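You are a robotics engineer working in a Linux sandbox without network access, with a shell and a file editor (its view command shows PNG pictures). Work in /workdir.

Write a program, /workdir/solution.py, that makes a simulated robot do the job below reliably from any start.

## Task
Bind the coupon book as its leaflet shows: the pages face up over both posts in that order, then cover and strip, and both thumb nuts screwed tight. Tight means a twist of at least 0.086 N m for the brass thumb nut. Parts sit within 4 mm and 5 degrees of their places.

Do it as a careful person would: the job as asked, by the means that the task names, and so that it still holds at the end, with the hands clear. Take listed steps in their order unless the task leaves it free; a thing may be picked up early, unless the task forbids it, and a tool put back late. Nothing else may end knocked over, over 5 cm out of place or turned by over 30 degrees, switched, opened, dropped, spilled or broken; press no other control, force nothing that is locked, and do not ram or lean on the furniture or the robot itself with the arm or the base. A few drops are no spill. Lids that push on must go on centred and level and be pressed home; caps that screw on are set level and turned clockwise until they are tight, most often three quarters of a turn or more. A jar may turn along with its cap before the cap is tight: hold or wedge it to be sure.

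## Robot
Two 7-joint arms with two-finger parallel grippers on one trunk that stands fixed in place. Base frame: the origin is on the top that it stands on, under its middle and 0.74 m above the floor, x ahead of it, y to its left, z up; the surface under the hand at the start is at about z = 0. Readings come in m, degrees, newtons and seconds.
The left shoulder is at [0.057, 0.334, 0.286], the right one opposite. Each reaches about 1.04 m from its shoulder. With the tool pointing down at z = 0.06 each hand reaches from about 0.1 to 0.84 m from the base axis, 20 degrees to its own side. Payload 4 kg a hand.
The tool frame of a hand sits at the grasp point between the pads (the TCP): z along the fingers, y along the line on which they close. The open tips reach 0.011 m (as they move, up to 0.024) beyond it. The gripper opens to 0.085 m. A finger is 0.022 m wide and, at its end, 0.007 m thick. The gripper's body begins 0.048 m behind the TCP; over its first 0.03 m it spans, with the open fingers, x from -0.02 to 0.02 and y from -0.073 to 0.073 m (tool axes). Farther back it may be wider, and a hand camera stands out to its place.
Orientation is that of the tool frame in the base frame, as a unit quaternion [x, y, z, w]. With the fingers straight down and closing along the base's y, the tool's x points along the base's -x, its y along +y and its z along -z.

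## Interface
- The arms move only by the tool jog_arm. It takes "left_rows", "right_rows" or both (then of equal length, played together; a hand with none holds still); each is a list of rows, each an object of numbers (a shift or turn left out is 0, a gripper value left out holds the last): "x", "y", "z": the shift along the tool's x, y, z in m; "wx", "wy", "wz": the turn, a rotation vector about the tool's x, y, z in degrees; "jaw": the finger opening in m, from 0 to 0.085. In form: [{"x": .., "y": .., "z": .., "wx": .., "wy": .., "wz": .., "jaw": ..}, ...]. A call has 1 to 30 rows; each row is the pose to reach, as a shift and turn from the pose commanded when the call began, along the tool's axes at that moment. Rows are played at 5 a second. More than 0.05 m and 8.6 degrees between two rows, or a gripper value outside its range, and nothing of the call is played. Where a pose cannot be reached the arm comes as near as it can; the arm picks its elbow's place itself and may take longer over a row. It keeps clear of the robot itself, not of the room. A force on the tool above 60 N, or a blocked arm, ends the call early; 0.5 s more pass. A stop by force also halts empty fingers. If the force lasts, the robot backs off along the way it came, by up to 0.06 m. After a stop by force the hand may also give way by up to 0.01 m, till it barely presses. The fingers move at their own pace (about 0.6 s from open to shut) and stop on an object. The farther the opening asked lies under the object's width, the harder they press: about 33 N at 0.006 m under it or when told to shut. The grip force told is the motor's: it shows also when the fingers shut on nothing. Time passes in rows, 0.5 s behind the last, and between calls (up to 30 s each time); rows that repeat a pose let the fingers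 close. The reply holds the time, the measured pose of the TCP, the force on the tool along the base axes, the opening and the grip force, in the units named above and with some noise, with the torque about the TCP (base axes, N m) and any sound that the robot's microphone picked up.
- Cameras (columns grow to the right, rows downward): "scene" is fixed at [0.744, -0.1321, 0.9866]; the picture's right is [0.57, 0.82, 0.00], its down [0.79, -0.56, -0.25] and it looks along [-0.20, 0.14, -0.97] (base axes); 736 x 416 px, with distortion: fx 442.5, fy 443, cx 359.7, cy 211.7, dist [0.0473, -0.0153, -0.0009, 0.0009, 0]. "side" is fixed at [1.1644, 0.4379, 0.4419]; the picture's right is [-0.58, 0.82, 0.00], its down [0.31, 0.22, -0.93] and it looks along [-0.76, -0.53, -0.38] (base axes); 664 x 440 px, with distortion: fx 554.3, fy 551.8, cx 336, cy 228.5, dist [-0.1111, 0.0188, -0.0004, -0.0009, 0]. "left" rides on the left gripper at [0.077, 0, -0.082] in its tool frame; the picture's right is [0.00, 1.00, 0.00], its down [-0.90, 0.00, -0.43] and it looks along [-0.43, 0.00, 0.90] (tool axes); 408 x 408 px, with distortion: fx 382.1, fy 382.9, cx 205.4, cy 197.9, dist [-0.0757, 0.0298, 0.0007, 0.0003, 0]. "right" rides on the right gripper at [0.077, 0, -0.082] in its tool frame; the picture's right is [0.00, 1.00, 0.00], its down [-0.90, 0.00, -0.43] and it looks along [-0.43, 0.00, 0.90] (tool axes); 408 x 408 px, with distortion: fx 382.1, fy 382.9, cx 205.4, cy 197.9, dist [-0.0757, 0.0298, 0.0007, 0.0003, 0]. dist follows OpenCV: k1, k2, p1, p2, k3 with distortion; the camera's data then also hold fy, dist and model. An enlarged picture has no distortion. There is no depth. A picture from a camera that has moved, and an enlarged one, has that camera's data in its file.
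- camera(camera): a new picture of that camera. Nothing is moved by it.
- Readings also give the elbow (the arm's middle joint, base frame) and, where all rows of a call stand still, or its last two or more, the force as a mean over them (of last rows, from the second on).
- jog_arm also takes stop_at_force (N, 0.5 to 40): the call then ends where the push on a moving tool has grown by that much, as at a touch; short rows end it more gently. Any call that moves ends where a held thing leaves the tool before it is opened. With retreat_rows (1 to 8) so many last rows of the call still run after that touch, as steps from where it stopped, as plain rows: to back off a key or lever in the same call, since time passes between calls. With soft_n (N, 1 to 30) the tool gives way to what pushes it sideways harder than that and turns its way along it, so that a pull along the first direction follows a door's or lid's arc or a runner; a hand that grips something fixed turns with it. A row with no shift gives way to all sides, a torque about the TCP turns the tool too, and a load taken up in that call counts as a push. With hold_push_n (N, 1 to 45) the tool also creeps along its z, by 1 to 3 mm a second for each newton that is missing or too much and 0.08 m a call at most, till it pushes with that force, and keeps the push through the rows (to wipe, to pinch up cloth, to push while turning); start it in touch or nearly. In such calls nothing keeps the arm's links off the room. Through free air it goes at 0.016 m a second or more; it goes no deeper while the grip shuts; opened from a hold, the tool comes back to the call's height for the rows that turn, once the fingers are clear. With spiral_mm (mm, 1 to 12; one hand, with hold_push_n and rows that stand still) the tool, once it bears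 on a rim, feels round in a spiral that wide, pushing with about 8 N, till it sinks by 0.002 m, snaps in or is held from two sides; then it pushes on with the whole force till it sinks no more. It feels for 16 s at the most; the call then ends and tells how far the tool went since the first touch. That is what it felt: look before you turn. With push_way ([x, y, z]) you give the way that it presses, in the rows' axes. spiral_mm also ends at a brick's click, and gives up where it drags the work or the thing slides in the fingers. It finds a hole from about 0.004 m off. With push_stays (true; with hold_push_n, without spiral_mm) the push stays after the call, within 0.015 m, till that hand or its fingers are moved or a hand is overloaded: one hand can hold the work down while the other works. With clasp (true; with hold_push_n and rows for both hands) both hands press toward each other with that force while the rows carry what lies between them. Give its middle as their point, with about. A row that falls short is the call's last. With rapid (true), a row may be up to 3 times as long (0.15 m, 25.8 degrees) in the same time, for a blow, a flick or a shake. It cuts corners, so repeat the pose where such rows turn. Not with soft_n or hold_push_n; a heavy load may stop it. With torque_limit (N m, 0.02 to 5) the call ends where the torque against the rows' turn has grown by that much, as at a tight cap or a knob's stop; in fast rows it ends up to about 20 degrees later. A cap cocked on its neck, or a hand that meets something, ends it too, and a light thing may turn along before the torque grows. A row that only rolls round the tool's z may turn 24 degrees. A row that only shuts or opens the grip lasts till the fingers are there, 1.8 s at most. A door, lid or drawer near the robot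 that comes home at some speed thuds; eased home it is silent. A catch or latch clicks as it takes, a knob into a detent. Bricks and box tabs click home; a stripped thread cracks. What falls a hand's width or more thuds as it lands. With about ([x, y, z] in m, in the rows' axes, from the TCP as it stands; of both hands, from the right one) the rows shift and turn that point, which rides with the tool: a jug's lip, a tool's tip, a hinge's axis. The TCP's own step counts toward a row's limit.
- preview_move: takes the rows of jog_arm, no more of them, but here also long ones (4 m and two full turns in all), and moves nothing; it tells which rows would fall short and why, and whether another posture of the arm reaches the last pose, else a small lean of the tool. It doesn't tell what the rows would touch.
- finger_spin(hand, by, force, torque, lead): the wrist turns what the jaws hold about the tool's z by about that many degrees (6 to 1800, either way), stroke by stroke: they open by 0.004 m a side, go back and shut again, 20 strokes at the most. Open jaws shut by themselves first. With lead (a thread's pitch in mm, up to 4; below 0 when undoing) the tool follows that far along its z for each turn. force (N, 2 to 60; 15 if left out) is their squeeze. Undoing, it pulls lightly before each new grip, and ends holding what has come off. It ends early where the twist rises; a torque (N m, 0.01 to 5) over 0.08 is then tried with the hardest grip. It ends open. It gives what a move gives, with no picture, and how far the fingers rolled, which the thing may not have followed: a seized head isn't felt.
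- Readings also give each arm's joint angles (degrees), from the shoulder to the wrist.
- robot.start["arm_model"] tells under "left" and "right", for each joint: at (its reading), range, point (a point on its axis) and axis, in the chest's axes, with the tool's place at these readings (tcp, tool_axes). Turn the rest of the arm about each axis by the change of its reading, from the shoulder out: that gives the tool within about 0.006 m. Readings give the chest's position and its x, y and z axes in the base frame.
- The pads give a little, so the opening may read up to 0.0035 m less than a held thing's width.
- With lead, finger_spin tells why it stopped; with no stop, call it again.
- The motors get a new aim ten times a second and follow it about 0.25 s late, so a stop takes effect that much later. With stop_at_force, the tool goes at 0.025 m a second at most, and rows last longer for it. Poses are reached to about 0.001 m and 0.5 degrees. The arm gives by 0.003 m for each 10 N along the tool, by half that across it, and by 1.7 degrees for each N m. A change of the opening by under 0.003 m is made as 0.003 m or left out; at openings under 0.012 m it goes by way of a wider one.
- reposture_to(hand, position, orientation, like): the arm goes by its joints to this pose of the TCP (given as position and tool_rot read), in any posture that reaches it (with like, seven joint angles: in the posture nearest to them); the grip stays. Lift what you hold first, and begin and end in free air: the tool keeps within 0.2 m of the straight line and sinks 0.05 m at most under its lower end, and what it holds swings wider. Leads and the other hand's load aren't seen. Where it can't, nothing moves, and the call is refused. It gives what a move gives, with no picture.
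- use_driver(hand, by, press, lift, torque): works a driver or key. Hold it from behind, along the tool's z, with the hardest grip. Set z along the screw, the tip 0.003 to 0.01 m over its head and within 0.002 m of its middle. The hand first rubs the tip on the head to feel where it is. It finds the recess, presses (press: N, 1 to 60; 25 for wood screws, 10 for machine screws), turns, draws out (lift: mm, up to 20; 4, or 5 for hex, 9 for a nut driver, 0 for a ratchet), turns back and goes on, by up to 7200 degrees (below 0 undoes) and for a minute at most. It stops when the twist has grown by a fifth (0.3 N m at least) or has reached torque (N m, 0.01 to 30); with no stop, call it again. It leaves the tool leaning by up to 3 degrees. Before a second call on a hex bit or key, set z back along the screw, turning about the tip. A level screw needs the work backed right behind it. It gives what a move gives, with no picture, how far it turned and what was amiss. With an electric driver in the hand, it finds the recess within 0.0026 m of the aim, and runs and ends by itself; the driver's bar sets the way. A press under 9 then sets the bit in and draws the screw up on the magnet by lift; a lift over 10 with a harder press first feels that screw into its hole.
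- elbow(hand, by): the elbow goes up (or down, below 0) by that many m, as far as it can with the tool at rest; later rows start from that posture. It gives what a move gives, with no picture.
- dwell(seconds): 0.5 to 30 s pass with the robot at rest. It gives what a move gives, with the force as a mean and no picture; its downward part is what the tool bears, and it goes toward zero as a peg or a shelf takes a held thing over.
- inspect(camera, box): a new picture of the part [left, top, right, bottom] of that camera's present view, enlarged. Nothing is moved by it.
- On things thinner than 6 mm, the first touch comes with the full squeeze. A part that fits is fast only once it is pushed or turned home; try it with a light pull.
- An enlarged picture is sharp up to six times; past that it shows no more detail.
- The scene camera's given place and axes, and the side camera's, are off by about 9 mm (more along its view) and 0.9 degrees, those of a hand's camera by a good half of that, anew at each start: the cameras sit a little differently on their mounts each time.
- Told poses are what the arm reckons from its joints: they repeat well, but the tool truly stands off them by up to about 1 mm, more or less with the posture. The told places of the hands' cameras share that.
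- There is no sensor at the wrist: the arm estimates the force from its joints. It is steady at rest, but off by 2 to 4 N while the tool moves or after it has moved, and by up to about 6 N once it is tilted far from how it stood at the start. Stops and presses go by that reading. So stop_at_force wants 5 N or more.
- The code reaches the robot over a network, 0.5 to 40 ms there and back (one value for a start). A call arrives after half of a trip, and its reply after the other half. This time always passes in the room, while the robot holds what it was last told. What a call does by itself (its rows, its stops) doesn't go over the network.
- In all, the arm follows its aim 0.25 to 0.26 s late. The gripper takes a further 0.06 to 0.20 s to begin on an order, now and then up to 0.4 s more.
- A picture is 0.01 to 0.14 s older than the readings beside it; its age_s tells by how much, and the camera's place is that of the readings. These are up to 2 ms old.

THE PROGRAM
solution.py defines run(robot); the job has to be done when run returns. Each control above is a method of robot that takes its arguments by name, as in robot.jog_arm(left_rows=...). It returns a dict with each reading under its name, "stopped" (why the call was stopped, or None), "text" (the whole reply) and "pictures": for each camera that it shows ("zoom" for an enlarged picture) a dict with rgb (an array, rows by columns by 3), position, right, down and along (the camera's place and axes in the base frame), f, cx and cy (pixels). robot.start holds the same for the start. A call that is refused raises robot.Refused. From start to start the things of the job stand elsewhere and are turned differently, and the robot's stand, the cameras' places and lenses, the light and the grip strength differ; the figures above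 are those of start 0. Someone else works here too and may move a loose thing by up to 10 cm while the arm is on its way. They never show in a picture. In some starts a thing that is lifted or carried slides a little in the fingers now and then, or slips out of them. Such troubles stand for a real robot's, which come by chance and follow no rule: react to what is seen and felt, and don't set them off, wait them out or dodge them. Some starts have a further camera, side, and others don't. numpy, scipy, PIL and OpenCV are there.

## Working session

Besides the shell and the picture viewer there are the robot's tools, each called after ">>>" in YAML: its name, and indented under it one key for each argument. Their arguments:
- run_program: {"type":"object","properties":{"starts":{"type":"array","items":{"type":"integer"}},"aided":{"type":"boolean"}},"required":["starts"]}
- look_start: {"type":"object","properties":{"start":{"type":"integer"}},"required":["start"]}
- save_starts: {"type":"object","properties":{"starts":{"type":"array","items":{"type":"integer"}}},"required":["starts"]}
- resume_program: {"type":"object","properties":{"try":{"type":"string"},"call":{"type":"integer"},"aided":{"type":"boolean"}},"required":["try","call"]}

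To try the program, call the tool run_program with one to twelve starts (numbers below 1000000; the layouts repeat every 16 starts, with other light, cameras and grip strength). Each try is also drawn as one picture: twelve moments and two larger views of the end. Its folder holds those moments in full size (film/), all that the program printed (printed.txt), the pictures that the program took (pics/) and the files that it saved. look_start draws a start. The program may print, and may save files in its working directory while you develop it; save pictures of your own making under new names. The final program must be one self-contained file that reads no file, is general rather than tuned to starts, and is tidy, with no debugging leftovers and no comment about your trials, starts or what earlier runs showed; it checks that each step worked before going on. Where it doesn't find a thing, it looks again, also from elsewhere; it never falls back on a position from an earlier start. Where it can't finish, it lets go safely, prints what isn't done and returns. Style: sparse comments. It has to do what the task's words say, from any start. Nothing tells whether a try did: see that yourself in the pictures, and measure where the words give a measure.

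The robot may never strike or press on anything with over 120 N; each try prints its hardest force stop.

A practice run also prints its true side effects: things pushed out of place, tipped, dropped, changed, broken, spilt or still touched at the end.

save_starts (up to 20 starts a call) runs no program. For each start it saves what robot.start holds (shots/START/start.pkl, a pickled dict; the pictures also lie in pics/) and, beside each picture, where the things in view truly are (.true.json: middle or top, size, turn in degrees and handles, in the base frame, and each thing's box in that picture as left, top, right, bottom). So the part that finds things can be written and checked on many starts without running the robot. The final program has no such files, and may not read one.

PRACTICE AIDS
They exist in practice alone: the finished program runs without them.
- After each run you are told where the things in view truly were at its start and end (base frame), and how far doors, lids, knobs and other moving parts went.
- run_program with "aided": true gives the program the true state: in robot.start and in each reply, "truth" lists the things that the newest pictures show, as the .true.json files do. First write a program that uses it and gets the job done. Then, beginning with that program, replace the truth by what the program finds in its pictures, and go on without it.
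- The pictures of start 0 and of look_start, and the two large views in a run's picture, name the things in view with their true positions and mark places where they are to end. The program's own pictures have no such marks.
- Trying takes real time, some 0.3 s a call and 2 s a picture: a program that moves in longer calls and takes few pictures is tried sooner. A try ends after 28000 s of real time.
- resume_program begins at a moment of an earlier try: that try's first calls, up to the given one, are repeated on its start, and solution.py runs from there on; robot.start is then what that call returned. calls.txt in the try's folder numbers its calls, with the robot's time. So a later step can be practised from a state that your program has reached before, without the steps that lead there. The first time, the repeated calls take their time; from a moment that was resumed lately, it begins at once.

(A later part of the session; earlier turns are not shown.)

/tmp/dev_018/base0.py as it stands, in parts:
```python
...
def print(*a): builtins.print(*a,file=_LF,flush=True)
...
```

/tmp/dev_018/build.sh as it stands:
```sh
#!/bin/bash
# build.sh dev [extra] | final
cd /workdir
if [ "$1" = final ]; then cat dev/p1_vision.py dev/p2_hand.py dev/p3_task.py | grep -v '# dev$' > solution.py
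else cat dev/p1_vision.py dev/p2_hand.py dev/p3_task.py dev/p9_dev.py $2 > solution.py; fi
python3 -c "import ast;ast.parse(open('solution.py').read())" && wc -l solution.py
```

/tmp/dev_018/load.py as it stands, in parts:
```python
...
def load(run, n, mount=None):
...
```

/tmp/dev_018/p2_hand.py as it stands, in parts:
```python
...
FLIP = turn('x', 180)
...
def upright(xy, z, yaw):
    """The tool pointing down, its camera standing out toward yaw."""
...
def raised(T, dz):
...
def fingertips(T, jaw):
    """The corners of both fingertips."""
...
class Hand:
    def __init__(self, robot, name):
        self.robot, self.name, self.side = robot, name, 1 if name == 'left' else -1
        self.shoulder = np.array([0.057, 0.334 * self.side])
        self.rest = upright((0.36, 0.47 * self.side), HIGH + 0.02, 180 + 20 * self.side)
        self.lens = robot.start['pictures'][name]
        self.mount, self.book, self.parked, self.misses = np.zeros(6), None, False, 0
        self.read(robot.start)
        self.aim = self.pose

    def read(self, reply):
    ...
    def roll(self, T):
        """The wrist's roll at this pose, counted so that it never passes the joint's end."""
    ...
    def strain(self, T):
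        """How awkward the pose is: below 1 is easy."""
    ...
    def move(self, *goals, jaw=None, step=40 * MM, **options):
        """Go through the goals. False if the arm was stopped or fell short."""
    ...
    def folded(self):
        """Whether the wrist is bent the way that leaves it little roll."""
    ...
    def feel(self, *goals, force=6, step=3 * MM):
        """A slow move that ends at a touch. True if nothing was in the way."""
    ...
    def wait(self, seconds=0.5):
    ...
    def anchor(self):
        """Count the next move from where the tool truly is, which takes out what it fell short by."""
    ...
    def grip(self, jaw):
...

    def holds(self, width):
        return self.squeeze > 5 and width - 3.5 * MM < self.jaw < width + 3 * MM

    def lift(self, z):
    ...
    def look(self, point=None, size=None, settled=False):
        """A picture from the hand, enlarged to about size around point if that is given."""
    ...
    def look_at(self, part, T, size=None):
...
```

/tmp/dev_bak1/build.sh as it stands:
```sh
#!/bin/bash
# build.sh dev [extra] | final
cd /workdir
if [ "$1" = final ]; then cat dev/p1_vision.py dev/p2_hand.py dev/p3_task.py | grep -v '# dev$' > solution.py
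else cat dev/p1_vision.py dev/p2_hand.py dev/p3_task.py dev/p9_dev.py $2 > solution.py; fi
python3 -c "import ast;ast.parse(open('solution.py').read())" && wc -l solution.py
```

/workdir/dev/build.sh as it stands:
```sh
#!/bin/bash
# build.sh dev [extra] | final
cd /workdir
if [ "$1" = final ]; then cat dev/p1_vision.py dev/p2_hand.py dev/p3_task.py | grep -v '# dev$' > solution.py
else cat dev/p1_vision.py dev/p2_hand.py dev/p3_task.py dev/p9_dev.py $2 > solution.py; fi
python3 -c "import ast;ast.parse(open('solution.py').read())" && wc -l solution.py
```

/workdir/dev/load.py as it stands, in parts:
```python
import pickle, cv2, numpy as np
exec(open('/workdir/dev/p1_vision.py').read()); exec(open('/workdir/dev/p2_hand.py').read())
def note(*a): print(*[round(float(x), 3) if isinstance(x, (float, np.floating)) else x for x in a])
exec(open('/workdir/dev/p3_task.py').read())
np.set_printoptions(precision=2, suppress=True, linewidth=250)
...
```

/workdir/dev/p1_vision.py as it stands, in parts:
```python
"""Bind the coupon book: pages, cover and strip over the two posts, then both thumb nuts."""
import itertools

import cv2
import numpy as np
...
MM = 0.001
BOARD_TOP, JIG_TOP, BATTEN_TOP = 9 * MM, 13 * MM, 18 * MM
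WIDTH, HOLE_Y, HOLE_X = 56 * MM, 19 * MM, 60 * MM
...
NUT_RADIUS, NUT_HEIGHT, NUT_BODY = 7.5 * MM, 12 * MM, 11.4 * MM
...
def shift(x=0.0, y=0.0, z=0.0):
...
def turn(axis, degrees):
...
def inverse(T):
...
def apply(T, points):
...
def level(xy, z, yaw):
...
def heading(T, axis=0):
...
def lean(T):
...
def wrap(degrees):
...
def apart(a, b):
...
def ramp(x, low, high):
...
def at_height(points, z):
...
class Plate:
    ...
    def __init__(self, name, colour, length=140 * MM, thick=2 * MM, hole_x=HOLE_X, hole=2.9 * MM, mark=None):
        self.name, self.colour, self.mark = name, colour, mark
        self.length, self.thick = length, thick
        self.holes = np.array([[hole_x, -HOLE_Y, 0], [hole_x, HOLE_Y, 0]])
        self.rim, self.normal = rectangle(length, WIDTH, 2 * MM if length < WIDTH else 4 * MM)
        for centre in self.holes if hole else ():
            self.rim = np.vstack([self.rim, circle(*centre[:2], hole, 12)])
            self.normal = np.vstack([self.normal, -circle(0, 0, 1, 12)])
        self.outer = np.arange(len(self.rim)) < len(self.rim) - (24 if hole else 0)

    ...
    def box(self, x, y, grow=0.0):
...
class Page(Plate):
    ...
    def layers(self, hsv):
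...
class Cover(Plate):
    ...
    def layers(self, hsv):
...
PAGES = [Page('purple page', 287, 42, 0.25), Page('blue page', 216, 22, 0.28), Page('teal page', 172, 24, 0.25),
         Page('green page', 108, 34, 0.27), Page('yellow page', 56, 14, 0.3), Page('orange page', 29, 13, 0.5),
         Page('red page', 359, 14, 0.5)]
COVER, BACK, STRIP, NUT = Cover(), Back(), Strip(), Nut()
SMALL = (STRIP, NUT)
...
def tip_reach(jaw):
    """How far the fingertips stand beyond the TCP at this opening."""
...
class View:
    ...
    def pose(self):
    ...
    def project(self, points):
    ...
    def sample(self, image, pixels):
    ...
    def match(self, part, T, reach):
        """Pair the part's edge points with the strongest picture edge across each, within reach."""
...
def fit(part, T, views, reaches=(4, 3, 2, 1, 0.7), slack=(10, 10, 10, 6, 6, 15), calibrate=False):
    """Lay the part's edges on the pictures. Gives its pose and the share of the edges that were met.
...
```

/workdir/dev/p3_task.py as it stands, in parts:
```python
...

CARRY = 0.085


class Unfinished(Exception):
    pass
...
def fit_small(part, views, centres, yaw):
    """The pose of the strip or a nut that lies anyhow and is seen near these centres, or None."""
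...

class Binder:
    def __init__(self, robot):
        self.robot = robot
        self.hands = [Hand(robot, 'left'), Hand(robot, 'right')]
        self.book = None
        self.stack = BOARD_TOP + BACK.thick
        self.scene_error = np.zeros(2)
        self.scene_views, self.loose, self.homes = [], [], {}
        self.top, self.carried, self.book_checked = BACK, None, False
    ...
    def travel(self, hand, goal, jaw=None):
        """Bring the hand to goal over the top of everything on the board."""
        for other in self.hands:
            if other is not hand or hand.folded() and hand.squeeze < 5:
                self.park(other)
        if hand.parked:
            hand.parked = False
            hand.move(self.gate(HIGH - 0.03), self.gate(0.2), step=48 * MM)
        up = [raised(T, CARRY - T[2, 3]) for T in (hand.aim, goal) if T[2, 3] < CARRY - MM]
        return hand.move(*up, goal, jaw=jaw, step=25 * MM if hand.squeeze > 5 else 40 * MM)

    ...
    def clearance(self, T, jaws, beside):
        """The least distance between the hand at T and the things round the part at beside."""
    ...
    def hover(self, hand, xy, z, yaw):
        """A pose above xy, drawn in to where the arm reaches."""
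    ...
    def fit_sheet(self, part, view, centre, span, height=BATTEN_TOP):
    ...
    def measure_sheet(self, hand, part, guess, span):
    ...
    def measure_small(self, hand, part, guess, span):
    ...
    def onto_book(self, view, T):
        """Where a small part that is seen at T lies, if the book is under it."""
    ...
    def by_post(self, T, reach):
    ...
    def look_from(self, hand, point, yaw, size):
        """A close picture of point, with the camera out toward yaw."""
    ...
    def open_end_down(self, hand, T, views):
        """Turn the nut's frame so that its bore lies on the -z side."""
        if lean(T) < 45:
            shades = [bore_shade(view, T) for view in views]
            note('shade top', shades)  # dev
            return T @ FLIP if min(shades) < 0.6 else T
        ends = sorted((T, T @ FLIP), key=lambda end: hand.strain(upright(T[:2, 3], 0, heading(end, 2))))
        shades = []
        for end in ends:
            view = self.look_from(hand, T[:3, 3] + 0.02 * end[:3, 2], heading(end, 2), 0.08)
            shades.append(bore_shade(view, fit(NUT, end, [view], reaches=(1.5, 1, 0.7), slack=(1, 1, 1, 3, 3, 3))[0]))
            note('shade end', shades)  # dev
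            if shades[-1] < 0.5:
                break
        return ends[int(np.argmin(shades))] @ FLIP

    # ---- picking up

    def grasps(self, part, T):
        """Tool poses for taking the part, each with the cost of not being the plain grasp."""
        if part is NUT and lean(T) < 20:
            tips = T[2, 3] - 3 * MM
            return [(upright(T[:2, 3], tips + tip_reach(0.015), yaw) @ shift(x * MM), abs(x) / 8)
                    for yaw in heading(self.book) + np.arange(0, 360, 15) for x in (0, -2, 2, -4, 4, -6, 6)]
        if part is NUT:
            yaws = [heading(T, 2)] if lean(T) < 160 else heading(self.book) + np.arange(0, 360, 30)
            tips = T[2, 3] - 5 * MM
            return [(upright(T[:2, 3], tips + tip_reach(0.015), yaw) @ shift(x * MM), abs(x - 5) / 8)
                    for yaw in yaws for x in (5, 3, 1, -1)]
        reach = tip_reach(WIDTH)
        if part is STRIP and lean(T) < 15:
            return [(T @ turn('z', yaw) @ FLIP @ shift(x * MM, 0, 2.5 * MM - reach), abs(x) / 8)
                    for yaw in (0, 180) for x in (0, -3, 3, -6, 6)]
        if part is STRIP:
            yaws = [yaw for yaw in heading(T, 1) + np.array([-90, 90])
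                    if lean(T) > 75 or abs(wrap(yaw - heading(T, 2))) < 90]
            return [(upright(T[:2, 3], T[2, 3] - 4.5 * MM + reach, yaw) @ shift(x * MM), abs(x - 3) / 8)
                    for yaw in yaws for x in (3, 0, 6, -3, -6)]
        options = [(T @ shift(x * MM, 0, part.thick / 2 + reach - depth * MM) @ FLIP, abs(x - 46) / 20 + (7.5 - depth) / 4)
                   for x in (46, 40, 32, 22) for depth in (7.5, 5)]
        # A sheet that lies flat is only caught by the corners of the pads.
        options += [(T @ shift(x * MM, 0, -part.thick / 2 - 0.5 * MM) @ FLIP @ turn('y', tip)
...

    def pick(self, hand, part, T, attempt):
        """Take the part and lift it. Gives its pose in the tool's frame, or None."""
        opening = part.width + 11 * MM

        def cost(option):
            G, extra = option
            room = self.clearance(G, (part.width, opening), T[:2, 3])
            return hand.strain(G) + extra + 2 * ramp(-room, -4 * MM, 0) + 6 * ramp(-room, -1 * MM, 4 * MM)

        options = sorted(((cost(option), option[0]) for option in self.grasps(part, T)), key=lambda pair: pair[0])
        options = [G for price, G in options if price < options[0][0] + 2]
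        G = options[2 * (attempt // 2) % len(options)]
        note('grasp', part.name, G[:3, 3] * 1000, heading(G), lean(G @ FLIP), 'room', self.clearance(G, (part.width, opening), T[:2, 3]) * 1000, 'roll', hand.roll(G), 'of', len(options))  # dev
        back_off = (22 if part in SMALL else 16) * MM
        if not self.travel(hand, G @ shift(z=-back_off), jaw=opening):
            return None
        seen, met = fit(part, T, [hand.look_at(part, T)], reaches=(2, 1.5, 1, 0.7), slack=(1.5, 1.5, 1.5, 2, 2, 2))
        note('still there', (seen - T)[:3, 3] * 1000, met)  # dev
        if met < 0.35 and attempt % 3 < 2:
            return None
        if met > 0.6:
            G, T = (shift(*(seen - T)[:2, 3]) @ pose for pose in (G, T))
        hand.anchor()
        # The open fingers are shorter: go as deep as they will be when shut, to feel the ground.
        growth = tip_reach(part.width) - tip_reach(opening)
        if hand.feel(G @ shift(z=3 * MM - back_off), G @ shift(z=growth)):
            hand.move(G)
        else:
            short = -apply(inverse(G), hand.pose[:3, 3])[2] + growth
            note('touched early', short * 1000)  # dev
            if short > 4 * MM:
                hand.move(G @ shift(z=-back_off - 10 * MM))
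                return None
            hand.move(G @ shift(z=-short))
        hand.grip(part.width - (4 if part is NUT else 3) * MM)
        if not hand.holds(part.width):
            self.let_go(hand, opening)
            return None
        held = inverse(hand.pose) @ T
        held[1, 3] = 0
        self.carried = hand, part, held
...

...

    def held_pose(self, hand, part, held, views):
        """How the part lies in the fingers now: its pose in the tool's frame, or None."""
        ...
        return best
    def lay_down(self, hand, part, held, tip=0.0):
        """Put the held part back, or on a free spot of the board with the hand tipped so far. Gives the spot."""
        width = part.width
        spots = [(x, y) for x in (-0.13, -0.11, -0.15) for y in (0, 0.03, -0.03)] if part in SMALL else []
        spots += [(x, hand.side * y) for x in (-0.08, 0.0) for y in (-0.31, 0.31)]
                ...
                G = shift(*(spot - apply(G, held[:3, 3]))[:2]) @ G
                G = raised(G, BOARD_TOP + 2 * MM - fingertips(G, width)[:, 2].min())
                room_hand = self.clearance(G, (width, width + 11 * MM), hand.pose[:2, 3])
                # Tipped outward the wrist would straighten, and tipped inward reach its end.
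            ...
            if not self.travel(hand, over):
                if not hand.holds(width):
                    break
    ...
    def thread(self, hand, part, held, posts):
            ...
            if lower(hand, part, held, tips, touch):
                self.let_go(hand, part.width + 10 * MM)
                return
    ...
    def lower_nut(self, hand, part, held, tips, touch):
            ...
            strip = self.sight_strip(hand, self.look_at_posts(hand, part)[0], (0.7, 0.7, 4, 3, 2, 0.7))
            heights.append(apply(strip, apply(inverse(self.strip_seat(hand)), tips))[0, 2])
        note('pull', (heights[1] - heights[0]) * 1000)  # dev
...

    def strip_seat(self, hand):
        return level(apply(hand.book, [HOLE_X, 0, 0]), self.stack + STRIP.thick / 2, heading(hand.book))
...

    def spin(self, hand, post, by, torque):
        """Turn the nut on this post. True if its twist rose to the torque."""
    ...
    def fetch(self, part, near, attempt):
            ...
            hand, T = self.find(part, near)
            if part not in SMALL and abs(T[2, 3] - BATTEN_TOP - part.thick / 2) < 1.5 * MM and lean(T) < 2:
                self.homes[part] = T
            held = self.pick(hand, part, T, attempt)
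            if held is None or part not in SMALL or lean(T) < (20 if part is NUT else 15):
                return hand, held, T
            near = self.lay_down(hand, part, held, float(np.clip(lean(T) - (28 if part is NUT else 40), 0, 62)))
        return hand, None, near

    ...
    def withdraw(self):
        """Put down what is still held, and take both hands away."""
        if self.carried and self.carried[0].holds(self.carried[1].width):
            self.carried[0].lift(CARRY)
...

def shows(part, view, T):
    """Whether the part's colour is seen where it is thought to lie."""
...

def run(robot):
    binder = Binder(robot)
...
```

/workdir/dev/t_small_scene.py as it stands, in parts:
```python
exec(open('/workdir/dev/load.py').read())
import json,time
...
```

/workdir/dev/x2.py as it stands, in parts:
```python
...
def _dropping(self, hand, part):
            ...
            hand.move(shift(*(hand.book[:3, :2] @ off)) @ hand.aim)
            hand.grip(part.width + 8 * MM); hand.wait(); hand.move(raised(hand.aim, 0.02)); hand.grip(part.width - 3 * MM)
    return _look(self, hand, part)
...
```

```bash
cd /workdir; cat > dev/t_seated.py <<'EOF'
exec(open('/workdir/dev/load.py').read())
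import re, sys, glob, time
def note(*a): pass
parts = {p.name: p for p in PAGES + [COVER]}
class Mark:
    signed = False
    def __init__(s, p): s.p = p; s.name = p.name
    def channels(s, v): return v.rgb
    def edges(s, eye, pixel):
        m = s.p.mark
        return at_height(m, s.p.thick / 2), at_height(np.roll(m, -1, 0) - np.roll(m, 1, 0), 0)
for run in sys.argv[1:]:
    books, pic = {}, 0
    for line in open(f'/workdir/runs/{run}/log.txt'):
        if line.startswith('mount'):
            nums = [float(x) for x in re.findall(r'-?\d+\.?\d*', line)]
            books[line.split()[1]] = level(np.array(nums[6:8]) * MM, 0.0105, nums[9])
        if 'picture' in line: pic = int(line.split()[-1])
        if line.startswith('seated') and 'strip' not in line:
            name = 'cover' if 'cover' in line else ' '.join(line.split()[1:3])
            part = parts[name]; k = (PAGES + [COVER]).index(part)
            v = load(run, pic); hand = pickle.load(open(f'/workdir/runs/{run}/v{pic:03d}.pkl', 'rb'))['hand'][0]
            seat = books[hand].copy(); seat[2, 3] = 0.012 + 0.002 * k + part.thick / 2
            fits = [fit(part, raised(seat, dz * MM), [v], reaches=(2.5, 2, 1.5, 1, 0.7, 0.5), slack=(3, 3, 5, 5, 5, 3)) for dz in (0, 4, 8)]
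            T, met = max(fits, key=lambda p: p[1])
            _, mark = fit(Mark(part), T, [v], reaches=(0.7,), slack=[0.3] * 6)
            b = Binder.__new__(Binder); b.book = books[hand]
            t0 = time.time()
            G = b.fit_sheet(part, v, seat[:2, 3], 0.05, seat[2, 3])
            gm = None if G is None else (np.round(apply(inverse(seat), apply(G, part.holes)).mean(0) - part.holes.mean(0), 4) * 1000, round(fit(part, G, [v], reaches=(0.7, 0.5))[1], 2))
            print(run, pic, name, 'met %.2f mark %.2f' % (met, mark), 'global', gm, '%.1fs' % (time.time() - t0))
EOF
python3 dev/t_seated.py 019_start17 019_start23 019_start24 019_start28 019_start29 019_start42 018_start18 018_start21 | cut -c1-130
```

```text
019_start17 17 purple page met 0.85 mark 0.79 global (array([-0.2,  0.5,  0.3]), 0.85) 0.4s
019_start17 23 blue page met 0.87 mark 0.81 global (array([-0.6, -0. ,  0.5]), 0.87) 0.4s
019_start17 32 teal page met 0.85 mark 0.77 global (array([-1. ,  0.5,  0.3]), 0.86) 0.4s
019_start17 37 green page met 0.48 mark 0.05 global (array([-16.8,   5.1,   0.6]), 0.86) 0.3s
019_start17 45 yellow page met 0.93 mark 0.89 global (array([-0.1, -0.1, -0. ]), 0.93) 0.3s
019_start17 51 orange page met 0.88 mark 0.79 global (array([ 0.1, -0.7, -0.1]), 0.88) 0.4s
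019_start17 57 red page met 0.92 mark 0.92 global (array([-0.5, -0.6, -0. ]), 0.92) 0.3s
019_start17 62 cover met 0.48 mark 0.00 global (array([-15.8,  -0.7,  -0.1]), 0.92) 0.5s
019_start23 17 purple page met 0.84 mark 0.72 global (array([ 0.5, -0. , -0.2]), 0.84) 0.4s
019_start23 23 blue page met 0.86 mark 0.81 global (array([ 0. , -0.6, -0. ]), 0.86) 0.4s
019_start23 29 teal page met 0.90 mark 0.82 global (array([-0.9,  0.2, -0.2]), 0.9) 0.5s
019_start23 34 green page met 0.44 mark 0.08 global (array([ -7.8, -10.4,  25.9]), 0.86) 0.4s
019_start24 28 purple page met 0.58 mark 0.00 global (array([-13.7,  -0.1,   0.1]), 0.86) 0.5s
019_start24 29 purple page met 0.59 mark 0.00 global (array([-13.9,  -0.2,  -0.2]), 0.86) 0.4s
019_start24 38 blue page met 0.52 mark 0.01 global (array([-12.8,   1.3,  -0.2]), 0.85) 0.4s
019_start24 39 blue page met 0.55 mark 0.02 global (array([-12.9,   1.1,  -0.4]), 0.88) 0.4s
019_start24 40 blue page met 0.54 mark 0.01 global (array([-12.9,   1.2,  -0.4]), 0.86) 0.4s
019_start24 55 blue page met 0.85 mark 0.85 global (array([-0.4,  0.2, -0. ]), 0.85) 0.4s
019_start24 65 teal page met 0.85 mark 0.69 global (array([-0.4, -0.8,  0.2]), 0.85) 0.4s
019_start24 89 green page met 0.81 mark 0.80 global (array([-0.3,  0.1,  0.4]), 0.81) 0.4s
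019_start24 106 yellow page met 0.39 mark 0.02 global (array([-7.3, 11.9, 24.5]), 0.92) 0.3s
019_start24 112 yellow page met 0.45 mark 0.12 global (array([-12.9,   0.8,  16.9]), 0.95) 0.3s
019_start24 113 yellow page met 0.46 mark 0.14 global (array([-12.7,   0.5,  16.9]), 0.92) 0.4s
019_start24 114 yellow page met 0.45 mark 0.09 global (array([-12.8,   0.7,  17. ]), 0.92) 0.4s
019_start28 17 purple page met 0.75 mark 0.66 global (array([-0.6,  0.2, -0.3]), 0.75) 0.4s
019_start28 23 blue page met 0.80 mark 0.75 global (array([-0.2,  0.3,  0.3]), 0.8) 0.4s
019_start28 28 teal page met 0.40 mark 0.21 global (array([-13. ,  14.5,  -0.1]), 0.89) 0.4s
019_start28 34 green page met 0.83 mark 0.65 global (array([-0.1, -0.4,  0.4]), 0.83) 0.4s
019_start28 40 yellow page met 0.91 mark 0.95 global (array([-0.2, -0.4,  0. ]), 0.91) 0.4s
019_start28 46 orange page met 0.77 mark 0.90 global (array([-0. ,  0.5,  0.5]), 0.78) 0.3s
019_start28 52 red page met 0.81 mark 0.74 global (array([0.1, 0.4, 0.2]), 0.81) 0.4s
019_start28 57 cover met 0.39 mark 0.10 global (array([-9.1,  9.2, 18.5]), 0.97) 0.5s
019_start28 64 cover met 0.94 mark 0.92 global (array([-0.3, -0.2, -0.2]), 0.94) 0.5s
019_start29 17 purple page met 0.87 mark 0.85 global (array([ 0.2, -0.2,  0.3]), 0.87) 0.3s
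019_start29 23 blue page met 0.87 mark 0.84 global (array([ 0.3, -0.2,  0.1]), 0.87) 0.3s
019_start29 29 teal page met 0.91 mark 0.99 global (array([ 0.5, -0. ,  0.5]), 0.92) 0.3s
019_start29 35 green page met 0.89 mark 0.96 global (array([ 0.3, -0.1,  0.2]), 0.89) 0.4s
019_start29 41 yellow page met 0.88 mark 0.85 global (array([-0.3, -0.5,  0.4]), 0.88) 0.4s
019_start29 47 orange page met 0.90 mark 0.91 global (array([-0.1, -0.7, -0.1]), 0.9) 0.4s
019_start29 52 red page met 0.42 mark 0.04 global (array([-7. , -5.4, 20.9]), 0.94) 0.3s
019_start29 57 cover met 0.39 mark 0.03 global (array([-8.8, -0.4, 20.4]), 0.96) 0.5s
019_start42 19 purple page met 0.78 mark 0.64 global (array([-0.2, -0.7,  0.2]), 0.77) 0.4s
019_start42 22 blue page met 0.82 mark 0.66 global None 0.3s
019_start42 29 blue page met 0.77 mark 0.50 global (array([0.6, 0.6, 1. ]), 0.77) 0.4s
019_start42 35 teal page met 0.86 mark 0.70 global (array([0.2, 0.4, 0.2]), 0.86) 0.4s
019_start42 40 green page met 0.39 mark 0.11 global (array([-8.7, -4.9, 25.9]), 0.9) 0.4s
019_start42 47 green page met 0.78 mark 0.70 global (array([0.1, 0.5, 0.6]), 0.78) 0.4s
019_start42 53 yellow page met 0.93 mark 0.93 global (array([-0.4, -0.3,  0.2]), 0.93) 0.4s
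019_start42 59 orange page met 0.85 mark 0.71 global (array([-0.1,  0.1, -0.1]), 0.85) 0.4s
019_start42 65 red page met 0.91 mark 0.92 global (array([-0.5,  0.7, -0.1]), 0.9) 0.3s
019_start42 68 cover met 0.67 mark 0.06 global None 0.7s
019_start42 74 cover met 0.43 mark 0.06 global (array([-7.7, -9.4, 18.3]), 0.94) 0.5s
018_start18 19 purple page met 0.83 mark 0.90 global (array([-0.4, -0.4, -0.1]), 0.83) 0.4s
018_start18 25 blue page met 0.89 mark 0.85 global (array([-0.2, -0.2,  0.1]), 0.89) 0.4s
018_start18 31 teal page met 0.86 mark 0.87 global (array([ 0.1,  0. , -0.1]), 0.85) 0.4s
018_start18 37 green page met 0.88 mark 0.92 global (array([-0.2, -0.3, -0.3]), 0.88) 0.4s
018_start18 43 yellow page met 0.49 mark 0.67 global (array([ 0.4,  0.2, 17.9]), 0.9) 0.4s
018_start18 44 yellow page met 0.85 mark 0.87 global (array([0.6, 0.4, 0.1]), 0.85) 0.3s
018_start18 50 orange page met 0.89 mark 0.85 global (array([ 0.3,  0.4, -0.3]), 0.89) 0.3s
018_start18 56 red page met 0.81 mark 0.92 global (array([-0.4, -0.4, -0.2]), 0.8) 0.4s
018_start18 62 cover met 0.90 mark 0.85 global (array([-0.2,  0.1, -0.8]), 0.9) 0.5s
018_start21 17 purple page met 0.80 mark 0.64 global (array([-0.3,  0.4, -0.4]), 0.8) 0.4s
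018_start21 23 blue page met 0.88 mark 0.92 global (array([-0.3, -0.6,  0. ]), 0.88) 0.4s
018_start21 31 teal page met 0.85 mark 0.64 global (array([-0.3,  0.1, -0.1]), 0.85) 0.4s
018_start21 37 green page met 0.81 mark 0.57 global (array([ 0.1, -0.6,  0.1]), 0.81) 0.4s
018_start21 43 yellow page met 0.89 mark 0.83 global (array([-0.9, -0.9, -0.3]), 0.89) 0.4s
018_start21 49 orange page met 0.80 mark 0.78 global (array([ 0.4, -0.5,  0.7]), 0.79) 0.4s
018_start21 67 red page met 0.17 mark 0.17 global (array([-3.6,  9.2, -0.3]), 0.87) 0.4s
018_start21 79 cover met 0.16 mark 0.09 global (array([-3. ,  8.5, 12.7]), 0.92) 0.5s
018_start21 80 cover met 0.14 mark 0.05 global (array([-3.1,  8.1,  0. ]), 0.9) 0.5s
```

```bash
cd /workdir; python3 - <<'EOF'
import glob,re
for f in sorted(glob.glob('runs/01[3-9]*/log.txt')):
    if 'start24' in f: continue
    L=open(f).read().split('\n'); holding=False; last=None; part=None; t0=None; start=None; inj=False
    for l in L:
        if l.startswith('grasp'): part=l.split('[')[0]
        if l.startswith('INJECT'): holding=False
        m=re.match(r'  grip ([\d.]+) -> ([\d.]+) ([\d.]+)',l)
        if m:
            holding=float(m[3])>8; start=last
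        m=re.match(r'  move (\w+) \[([^\]]*)\].*jaw ([\d.]+) ([\d.]+) q \[[^\]]*\] ([\d.]+)(.*)',l)
        if m:
            cur=(re.sub(' +',' ',m[2]),float(m[5]))
            if holding and (float(m[4])<3 or 'left' in m[6].replace('left hand','') or 'no longer' in m[6]):
                print(f.split('/')[1],part,'picked',start,'prev',last,'lost on way to',cur,m[6][:110]); holding=False
            last=cur
EOF
```

```text
018_start20 grasp teal page  picked ('344.81 158.44 33.48', 189.8) prev ('344.81 158.44 48.48', 192.5) lost on way to ('428.41 -66.21 74.38', 196.6)  stopped in row 19 (left hand): the held thing left the tool; the commanded pose is now the measured one
018_start21 grasp red page  picked ('538.57 263.63 31.85', 341.5) prev ('538.57 263.63 46.85', 344.1) lost on way to ('432.01 63.55 73.72', 348.1)  stopped in row 18 (left hand): the held thing left the tool; the commanded pose is now the measured one
018_start21 grasp cover  picked (' 406.32 -100.21 34.97', 466.9) prev (' 406.32 -100.21 49.97', 469.3) lost on way to ('423.83 58.92 74.59', 471.4)  stopped in row 8 (right hand): the held thing left the tool; the commanded pose is now the measured one
018_start21 grasp strip  picked (' 606.27 -110.35 23.26', 558.2) prev (' 606.27 -110.35 38.26', 560.6) lost on way to (' 315.29 -219.18 85. ', 564.4)  stopped in row 17 (right hand): the held thing left the tool; the commanded pose is now the measured one
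018_start21 grasp nut  picked ('458.92 -74.62 37.89', 639.1) prev ('458.92 -74.62 52.89', 641.6) lost on way to ('428.28 82.69 86.25', 642.9)  stopped in row 5 (right hand): the held thing left the tool; the commanded pose is now the measured one
018_start31 grasp strip  picked ('441.75 408.35 30.86', 548.6) prev ('441.75 408.35 45.86', 551.7) lost on way to ('392.25 100.22 80.11', 555.4)  stopped in row 17 (left hand): the held thing left the tool; the commanded pose is now the measured one
019_start42 grasp blue page  picked (' 341.13 -161.36 32.77', 155.5) prev (' 341.13 -161.36 47.77', 158.2) lost on way to ('427.34 66.78 74.4 ', 160.0)  stopped in row 7 (right hand): the held thing left the tool; the commanded pose is now the measured one
019_start42 grasp cover  picked ('408.91 -93.85 33.34', 438.5) prev ('408.91 -93.85 48.34', 441.0) lost on way to ('428.15 66.33 75.22', 443.0)  stopped in row 8 (right hand): the held thing left the tool; the commanded pose is now the measured one
```

```bash
cd /workdir; cp -r dev /tmp/dev_020; python3 - <<'EOF'
import re
def sub(path, old, new, count=1):
    s = open(path).read()
    assert s.count(old) >= 1, (path, old)
    if count == 1: assert s.count(old) == 1, (path, old, s.count(old))
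    open(path, 'w').write(s.replace(old, new))
P1, P2, P3 = 'dev/p1_vision.py', 'dev/p2_hand.py', 'dev/p3_task.py'
sub(P1, "import itertools\n", "import itertools\nfrom collections import namedtuple\n")
sub(P2, "        self.mount, self.book, self.parked, self.misses = np.zeros(6), None, False, 0\n",
        "        self.mount, self.book, self.parked, self.misses, self.width = np.zeros(6), None, False, 0, WIDTH\n")
sub(P2, '''    def holds(self, width):
        return self.squeeze > 5 and width - 3.5 * MM < self.jaw < width + 3 * MM
''', '''    def clasp(self, width):
        self.width = width
        self.grip(width - 6 * MM)
        return self.holds()

    def holds(self):
        return self.squeeze > 3 and -3.5 * MM < self.jaw - self.width < 3 * MM

    def let_go(self):
        self.grip(self.width + 10 * MM)
        self.move(self.aim @ shift(z=-25 * MM), step=12 * MM)
''')
sub(P3, "CARRY = 0.085\n", '''CARRY = 0.085
# With a tip, the part is not yet fit for the posts: it is laid down again, the hand tipped so many degrees.
Grasp = namedtuple('Grasp', 'pose width cost tip')
''')
sub(P3, "hand.folded() and hand.squeeze < 5", "hand.folded() and not hand.holds()")
sub(P3, "if hand.squeeze > 5 else", "if hand.holds() else")

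s = open(P3).read()
a, b = s.index("    def grasps(self, part, T):"), s.index("    def held_pose(")
s = s[:a] + '''    def pick(self, hand, part, T, attempt):
        """Take the part and lift it. Gives the grasp and the part's pose in the tool's frame, which may be None."""
        options = []
        for grasp in (nut_grasps if part is NUT else strip_grasps if part is STRIP else sheet_grasps)(part, T):
            room = self.clearance(grasp.pose, (grasp.width, grasp.width + 11 * MM), T[:2, 3])
            crowding = 2 * ramp(-room, -4 * MM, 0) + 6 * ramp(-room, -1 * MM, 4 * MM)
            options.append((hand.strain(grasp.pose) + grasp.cost + crowding, crowding, grasp))
        least = min(crowding for _, crowding, _ in options)
        options = [grasp for _, crowding, grasp in sorted(options, key=lambda option: option[0]) if crowding < least + 5]
        grasp = options[2 * (attempt // 2) % len(options)]
        G, opening = grasp.pose, grasp.width + 11 * MM
        note('grasp', part.name, G[:3, 3] * 1000, heading(G), lean(G @ FLIP), 'room', self.clearance(G, (grasp.width, opening), T[:2, 3]) * 1000, 'roll', hand.roll(G), 'of', len(options), grasp[1:])  # dev
        back_off = (22 if part in SMALL else 16) * MM
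        if not self.travel(hand, G @ shift(z=-back_off), jaw=opening):
            return grasp, None
        seen, met = fit(part, T, [hand.look_at(part, T)], reaches=(2, 1.5, 1, 0.7), slack=(1.5, 1.5, 1.5, 2, 2, 2))
        note('still there', (seen - T)[:3, 3] * 1000, met)  # dev
        if met < 0.35 and attempt % 3 < 2:
            return grasp, None
        if met > 0.6:
            G, T = (shift(*(seen - T)[:2, 3]) @ pose for pose in (G, T))
        hand.anchor()
        # The open fingers are shorter: go as deep as they will be when shut, to feel the ground.
        growth = tip_reach(grasp.width) - tip_reach(opening)
        if hand.feel(G @ shift(z=3 * MM - back_off), G @ shift(z=growth)):
            hand.move(G)
        else:
            short = -apply(inverse(G), hand.pose[:3, 3])[2] + growth
            note('touched early', short * 1000)  # dev
            if short > 4 * MM:
                hand.move(G @ shift(z=-back_off - 10 * MM))
                return grasp, None
            hand.move(G @ shift(z=-short))
        if not hand.clasp(grasp.width):
            hand.let_go()
            return grasp, None
        held = inverse(hand.pose) @ T
        held[1, 3] = 0
        self.carried = hand, part, held
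        hand.move(raised(hand.aim, 15 * MM), step=8 * MM)
        return grasp, held if hand.holds() else None

''' + s[b:]

a = s.index("class Binder:")
s = s[:a] + '''def best_lift(part, seat, view, lifts, slack):
    """The part's best fit at its seat or so many mm above it, and the share of its edges met."""
    fits = [fit(part, raised(seat, lift * MM), [view], reaches=(2, 1.5, 1, 0.7, 0.5), slack=slack) for lift in lifts]
    note('lifts', part.name, [((T - seat)[:3, 3] * 1000, round(lean(T), 1), round(met, 2)) for T, met in fits])  # dev
    return max(fits, key=lambda pair: pair[1])


def walnut_shows(view, T):
    """Whether the strip's colour is seen where it is thought to lie."""
    points = [[x * MM, y * MM, STRIP.thick / 2] for x in (-3, 3) for y in (-10, -5, 0, 5, 10)]
    hsv = cv2.cvtColor(view.sample(view.rgb, view.project(apply(T, points))[None]) / 255, cv2.COLOR_RGB2HSV)
    return np.median(STRIP.layers(hsv)[0]) > 0.25


def from_above(T, yaw, x, depth, width):
    """The upright tool, x mm ahead of the part's middle and with its fingertips depth mm below it."""
    return upright(T[:2, 3], T[2, 3] - depth * MM + tip_reach(width), yaw) @ shift(x * MM)


def sheet_grasps(part, T):
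    reach = tip_reach(WIDTH)
    for x, depth in itertools.product((46, 40, 32, 22), (7.5, 5)):
        G = T @ shift(x * MM, 0, part.thick / 2 + reach - depth * MM) @ FLIP
        yield Grasp(G, WIDTH, abs(x - 46) / 20 + (7.5 - depth) / 4, None)
    # A sheet that lies flat is only caught by the corners of the pads.
    for x, tip in itertools.product((48, 38, 25, 10), (17, -15)):
        G = T @ shift(x * MM, 0, -part.thick / 2 - 0.5 * MM) @ FLIP @ turn('y', tip)
        yield Grasp(G @ shift(np.sign(tip) * 11 * MM, 0, -reach), WIDTH, 1.5 + abs(x - 48) / 20 + (tip < 0) / 4, None)


def strip_grasps(part, T):
    for yaw in heading(T, 1) + np.array([-90, 90]):
        for x in (0, 3, -3, 6, -6):
            if lean(T) < 15:
                G = T @ turn('z', yaw - heading(T, 1) + 90) @ FLIP @ shift(x * MM, 0, 2.5 * MM - tip_reach(WIDTH))
                yield Grasp(G, WIDTH, abs(x) / 8, None)
            elif lean(T) > 75 or abs(wrap(yaw - heading(T, 2))) < 90:
                yield Grasp(from_above(T, yaw, x, 4.5, WIDTH), WIDTH, abs(x - 3) / 8, np.clip(lean(T) - 40, 0, 62))
        # With no room at its ends, it is first moved by its sides.
        width = part.length if abs(T[2, 0]) < 0.7 else part.thick
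        for x in (0, 8, -8, 16, -16):
            yield Grasp(from_above(T, yaw + 90, x, 2.5, width), width, 5 + abs(x) / 16, 0)


def nut_grasps(part, T):
    around = np.arange(0, 360, 15)
    if lean(T) < 20:
        for yaw, x in itertools.product(around, (0, -2, 2, -4, 4, -6, 6)):
            yield Grasp(from_above(T, yaw, x, 3, part.width), part.width, abs(x) / 8, None)
        return
    for yaw in [heading(T, 2)] if lean(T) < 160 else around[::2]:
        for x in (5, 3, 1, -1):
            yield Grasp(from_above(T, yaw, x, 5, part.width), part.width, abs(x - 5) / 8, np.clip(lean(T) - 28, 0, 62))
    # In a tight place any grip will do to move it out.
    for side, x in itertools.product((0, 90, 180, 270), (0, 5, -5, 9, -9)):
        width = NUT_HEIGHT if side % 180 and lean(T) < 160 else part.width
        yield Grasp(from_above(T, heading(T, 2) + side, x, 4, width), width, 5 + abs(x) / 8, 0)


''' + s[a:]

a, b = s.index("    def strip_seat(self, hand):"), s.index("    def spin(self, hand")
s = s[:a] + '''    def seat(self, hand, part):
        """Where the plate belongs."""
        return level(apply(hand.book, [HOLE_X - part.holes[0, 0], 0, 0]), self.stack + part.thick / 2, heading(hand.book))

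    def sight_strip(self, hand, view, slack):
        """The pose of the strip on the posts."""
        T, met = best_lift(STRIP, self.seat(hand, STRIP), view, (0, 2, 4), slack)
        return T if met > 0.25 else self.seat(hand, STRIP)

    def sight_plate(self, hand, part):
        """The pose of a plate that was let go on or near the book, or None."""
        seat = self.seat(hand, part)
        self.travel(hand, upright(apply(hand.book, [0.03, 0, 0]), CARRY, heading(seat)), jaw=0.085)
        view = hand.look_at(part, seat)
        if part is STRIP:
            T, met = best_lift(STRIP, seat, view, (0, 4, 8), (3, 3, 5, 5, 5, 3))
            return T if met > 0.5 and walnut_shows(view, T) else self.measure_small(hand, part, seat, 0.04)
        T = self.fit_sheet(part, view, seat[:2, 3], 0.05, seat[2, 3])
        return self.measure_sheet(hand, part, seat, 0.05) if T is None else T

    def seated(self, hand, part):
        """Whether the plate lies over both posts. It is pressed down if it hangs."""
        for _ in range(3):
            T = self.sight_plate(hand, part)
            if T is None:
                return False
            holes = apply(inverse(self.seat(hand, part)) @ T, part.holes)
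            off = holes[holes[:, 1].argsort()] - part.holes
            note('seated', part.name, off.ravel() * 1000, lean(T))  # dev
            if abs(off[:, :2]).max() > 2.5 * MM:
                return False
            if off[:, 2].max() < 1.8 * MM and lean(T) < 3:
                return True
            spot = apply(hand.book, [HOLE_X - (0 if part is STRIP else 0.016), 0, 0])
            press = upright(spot, self.stack + part.thick + tip_reach(0), heading(hand.book))
            self.travel(hand, raised(press, 35 * MM), jaw=0.0)
            hand.feel(raised(press, -2 * MM), force=8)
            hand.move(raised(press, 35 * MM))
        return False

    def nut_gap(self, hand, post):
        """How far the nut on this post stands above the strip, or None if there is none."""
        strip = self.seat(hand, STRIP)
        self.travel(hand, upright(strip[:2, 3], CARRY + 10 * MM, heading(strip)), jaw=0.085)
        view = hand.look(raised(strip, 5 * MM)[:3, 3], 0.08)
        seat = level(apply(hand.book, BACK.holes[post]), self.stack + STRIP.thick + NUT_HEIGHT / 2, 0)
        seat = shift(*(self.sight_strip(hand, view, (1.5, 1.5, 1.5, 0.5, 0.5, 1)) - strip)[:3, 3]) @ seat
        T, met = best_lift(NUT, seat, view, (0, 2, 4, 7), (0.7, 0.7, 3, 2, 2, 1))
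        return T[2, 3] - seat[2, 3] if met > 0.45 and apart(T[:2, 3], seat[:2, 3]) < 2.5 * MM else None

''' + s[b:]

a, b = s.index("def shows(part, view, T):"), s.index("def run(robot):")
s = s[:a] + s[b:]
s = s.replace("self.strip_seat(hand)", "self.seat(hand, STRIP)")
s = s.replace("hand.holds(part.width)", "hand.holds()").replace("hand.holds(width)", "hand.holds()")
s = s.replace("self.carried[0].holds(self.carried[1].width)", "self.carried[0].holds()")
s = s.replace("self.let_go(hand, part.width + 10 * MM)", "hand.let_go()")
s = s.replace("        width = part.width\n        spots", "        width = hand.width\n        spots")
open(P3, 'w').write(s)
sub(P3, '''            if part not in SMALL and abs(T[2, 3] - BATTEN_TOP - part.thick / 2) < 1.5 * MM and lean(T) < 2:
                self.homes[part] = T
            held = self.pick(hand, part, T, attempt)
            if held is None or part not in SMALL or lean(T) < (20 if part is NUT else 15):
                return hand, held, T
            near = self.lay_down(hand, part, held, float(np.clip(lean(T) - (28 if part is NUT else 40), 0, 62)))
''', '''            on_battens = abs(T[2, 3] - BATTEN_TOP - part.thick / 2) < 1.5 * MM and lean(T) < 2
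            if part not in SMALL and on_battens and apart(T[:2, 3], self.book[:2, 3]) > 0.07:
                self.homes[part] = T
            grasp, held = self.pick(hand, part, T, attempt)
            if held is None or grasp.tip is None:
                return hand, held, T
            near = self.lay_down(hand, part, held, grasp.tip)
''')
sub(P3, '''        for end in ends:
            view = self.look_from(hand, T[:3, 3] + 0.02 * end[:3, 2], heading(end, 2), 0.08)
''', '''        for end in ends:
            ahead = apply(end, [0, 0, 0.016])
            if ahead[2] < self.stack and BACK.box(*apply(inverse(self.book), ahead)[:2]):
                # The book hides this end: it is the open one unless the other is.
                shades.append(0.7)
                continue
            view = self.look_from(hand, ahead, heading(end, 2), 0.08)
''')
EOF
sed -n '/def measure_small/,/def onto_book/p' dev/p3_task.py; grep -n "part.width\|NUT.width" dev/p3_task.py dev/p2_hand.py
```

```text
    def measure_small(self, hand, part, guess, span):
        yaw = heading(self.book)
        size, stray = (0.1, 0.02) if part is STRIP else (0.07, 0.013)
        self.travel(hand, self.hover(hand, guess[:2, 3] - 0.025 * self.book[:2, 0], 0.12, yaw), jaw=0.085)
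        wide = hand.look()
        seen = [(score, self.onto_book(wide, T))
                for score, T in wide.spot(part, guess[:2, 3], span, 0.014, self.workspace, count=4)]
        note('small', part.name, [(round(s, 2), T[:3, 3] * 1000) for s, T in seen])  # dev
        seen.sort(key=lambda pair: 3 * apart(pair[1][:2, 3], guess[:2, 3]) - pair[0])
        for _, rough in seen[:3 if self.by_post(guess, 0.06) else 2]:
            views, centres = [], []
            for side in (-40, 40):
                view = self.look_from(hand, rough[:3, 3], yaw + side, size)
                for _, spotted in view.spot(part, rough[:2, 3], stray, rough[2, 3]):
                    views.append(view)
                    centres.append(spotted[:3, 3])
            T = fit_small(part, views, centres, heading(spotted)) if len(views) == 2 else None
            if T is not None and part is STRIP:
                return T
            if T is not None and not self.by_post(T, 4 * MM):
                return self.open_end_down(hand, T, views)
        return None

    def onto_book(self, view, T):
dev/p3_task.py:130:            yield Grasp(from_above(T, yaw, x, 3, part.width), part.width, abs(x) / 8, None)
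dev/p3_task.py:134:            yield Grasp(from_above(T, yaw, x, 5, part.width), part.width, abs(x - 5) / 8, np.clip(lean(T) - 28, 0, 62))
dev/p3_task.py:137:        width = NUT_HEIGHT if side % 180 and lean(T) < 160 else part.width
dev/p3_task.py:614:        room = fingertips(touch, part.width)[:, 2].min() - max(self.stack, JIG_TOP) - MM
dev/p3_task.py:697:        G = upright(apply(hand.book, BACK.holes[post]), self.stack + STRIP.thick + 4 * MM + tip_reach(NUT.width), 0)
dev/p3_task.py:701:            self.travel(hand, raised(G, 22 * MM), jaw=NUT.width + 10 * MM)
dev/p2_hand.py:175:        return self.look(T[:3, 3], size or part.width + 0.035) if part in SMALL else self.look()
```

```bash
cd /workdir; cat > /tmp/ed.py <<'EOF'
def sub(path, old, new, count=1):
    s = open(path).read()
    assert s.count(old) >= 1, (path, old)
    if count == 1: assert s.count(old) == 1, (path, old, s.count(old))
    open(path, 'w').write(s.replace(old, new))
def between(path, start, end, new):
    s = open(path).read()
    a = s.index(start); b = s.index(end, a)
    open(path, 'w').write(s[:a] + new + s[b:])
P1, P2, P3 = ['/workdir/dev/' + n for n in ('p1_vision.py', 'p2_hand.py', 'p3_task.py')]
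EOF
python3 - <<'EOF'
exec(open('/tmp/ed.py').read())
between(P3, "    def measure_small(", "    def onto_book(", '''    def measure_small(self, hand, part, guess, span):
        over = self.hover(hand, guess[:2, 3] - 0.025 * self.book[:2, 0], 0.12, heading(self.book))
        self.travel(hand, over, jaw=0.085)
        wide = hand.look()
        seen = [(score, self.onto_book(wide, T))
                for score, T in wide.spot(part, guess[:2, 3], span, 0.014, self.workspace, count=4)]
        note('small', part.name, [(round(s, 2), T[:3, 3] * 1000) for s, T in seen])  # dev
        seen.sort(key=lambda pair: 3 * apart(pair[1][:2, 3], guess[:2, 3]) - pair[0])
        for score, rough in seen[:3 if self.by_post(guess, 0.06) else 2]:
            T, views = self.from_both_sides(hand, part, rough, 40)
            if T is None and score > 0.45:
                T, views = self.from_both_sides(hand, part, rough, 100)
            if T is not None and part is STRIP:
                return T
            if T is not None and not self.by_post(T, 4 * MM):
                return self.open_end_down(hand, T, views)
        return None

    def from_both_sides(self, hand, part, rough, angle):
        """The small part's pose, or None, and the two close views that gave it."""
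        size, stray = (0.1, 0.02) if part is STRIP else (0.07, 0.013)
        views, centres = [], []
        for side in (-angle, angle):
            views.append(self.look_from(hand, rough[:3, 3], heading(self.book) + side, size))
            spotted = views[-1].spot(part, rough[:2, 3], stray, rough[2, 3])
            if not spotted:
                return None, views
            centres.append(spotted[0][1][:3, 3])
        return fit_small(part, views, centres, heading(spotted[0][1])), views

''')
sub(P3, '''            elif lean(T) > 75 or abs(wrap(yaw - heading(T, 2))) < 90:
''', '''            elif abs(T[2, 1]) < 0.2 and (lean(T) > 75 or abs(wrap(yaw - heading(T, 2))) < 90):
''')
sub(P3, "        # With no room at its ends, it is first moved by its sides.\n", "        # With an end propped up or hemmed in, it is first moved by its sides.\n")
sub(P3, "                G = raised(G, BOARD_TOP + 2 * MM - fingertips(G, width)[:, 2].min())\n",
 "                lowest = min(fingertips(G, width)[:, 2].min() - 2 * MM, apply(G @ held, part.hull)[:, 2].min())\n                G = raised(G, BOARD_TOP - lowest)\n")
sub(P1, "        self.holes = np.array([[hole_x, -HOLE_Y, 0], [hole_x, HOLE_Y, 0]])\n",
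 "        self.holes = np.array([[hole_x, -HOLE_Y, 0], [hole_x, HOLE_Y, 0]])\n        self.hull = np.array(list(itertools.product((-0.5, 0.5), repeat=3))) * [length, WIDTH, thick]\n")
EOF
sed -i 's/hand.grip(part.width - 3 \* MM)/hand.grip(part.width - 6 * MM)/' dev/x2.py
dev/build.sh dev dev/x2.py; python3 -m pyflakes solution.py 2>/dev/null | head; sed -n '/def lay_down/,/# ---- binding/p' dev/p3_task.py
```

```text
1467 solution.py
    def lay_down(self, hand, part, held, tip=0.0):
        """Put the held part back, or on a free spot of the board with the hand tipped so far. Gives the spot."""
        width = hand.width
        spots = [(x, y) for x in (-0.13, -0.11, -0.15) for y in (0, 0.03, -0.03)] if part in SMALL else []
        spots += [(x, hand.side * y) for x in (-0.08, 0.0) for y in (-0.31, 0.31)]
        options = [(0, self.homes[part] @ inverse(held), self.homes[part][:3, 3])] if part in self.homes else []
        for x, y in spots:
            spot = apply(self.book, [x, y, 0])
            room = min([apart(spot, xy) for xy in self.loose if apart(xy, hand.pose[:2, 3]) > 20 * MM] + [0.06])
            for yaw in heading(self.book) + (np.arange(0, 360, 30) if tip else np.zeros(1)):
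                G = upright(spot, 0, yaw) @ turn('y', tip)
                G = shift(*(spot - apply(G, held[:3, 3]))[:2]) @ G
                lowest = min(fingertips(G, width)[:, 2].min() - 2 * MM, apply(G @ held, part.hull)[:, 2].min())
                G = raised(G, BOARD_TOP - lowest)
                room_hand = self.clearance(G, (width, width + 11 * MM), hand.pose[:2, 3])
                # Tipped outward the wrist would straighten, and tipped inward reach its end.
                wrist = tip / 60 * abs(abs(wrap(yaw - hand.bearing(G))) - 105) / 30
                crowding = 8 * ramp(-room_hand, -7 * MM, 0) + 4 * ramp(-room, -0.06, -0.03)
                options.append((hand.strain(G) + wrist + crowding, G, spot))
        options.sort(key=lambda option: option[0])
        for _, G, spot in options[:16]:
            over = upright(G[:2, 3], CARRY, heading(G, 1) + 90)
            above = raised(G, 35 * MM)
            note('lay', _, G[:3, 3] * 1000, heading(over), hand.roll(G))  # dev
            if not self.travel(hand, over):
                if not hand.holds():
                    break
                continue
            if not hand.reaches(raised(G, 60 * MM), G):
                continue
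            if hand.move(raised(G, 60 * MM), above, raised(G, 12 * MM), step=25 * MM):
                hand.wait()
                hand.feel(raised(G, -6 * MM), force=7, step=2 * MM)
                hand.move(raised(hand.aim, 0.4 * MM))
                hand.grip(width + 8 * MM)
                hand.move(hand.aim @ shift(z=-25 * MM), raised(G, 70 * MM), over, step=25 * MM)
                return level(spot, 0, heading(self.book))
            hand.move(raised(G, 70 * MM), over)
            if not hand.holds():
                break
        if hand.holds():
            if tip:
                return self.lay_down(hand, part, held)
            raise Unfinished(f'no place was found to put the {part.name} down')
        return level(hand.pose[:2, 3], 0, heading(self.book))

    # ---- binding
```

```bash
cd /workdir; cat > dev/x2.py <<'EOF'


_look = Binder.look_at_posts
_count = {}
def _dropping(self, hand, part):
    rng = self.__dict__.setdefault('rng', np.random.default_rng(int(self.robot.start['pictures']['scene']['rgb'].sum()) % 100000))
    if 'due' not in self.__dict__:
        self.due = {PAGES[rng.integers(7)].name: {0}, 'cover': {0} if rng.random() < 0.4 else (), 'strip': {0} if rng.random() < 0.6 else (), 'nut': {int(rng.integers(2))}}
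    if hand.aim[2, 3] > 0.07 and self.__dict__.pop('fresh', False):
        k = _count[part.name] = _count.get(part.name, -1) + 1
        if k in self.due.get(part.name, ()):
            off = rng.uniform(-1, 1, 2) * [0.02, 0.035] - [0.012, 0] if rng.random() < 0.6 else rng.uniform(-1, 1, 2) * [0.008, 0.012]
            note('INJECT drop', part.name, off * 1000)
            hand.move(shift(*(hand.book[:3, :2] @ off)) @ hand.aim)
            hand.grip(part.width + 8 * MM); hand.wait(); hand.move(raised(hand.aim, 0.02)); hand.grip(part.width - 6 * MM)
    return _look(self, hand, part)
Binder.look_at_posts = _dropping
_thread = Binder.thread
def _fresh(self, *a):
    self.fresh = True
    return _thread(self, *a)
Binder.thread = _fresh
EOF
dev/build.sh dev dev/x2.py; nproc
```

```text
1468 solution.py
2
```

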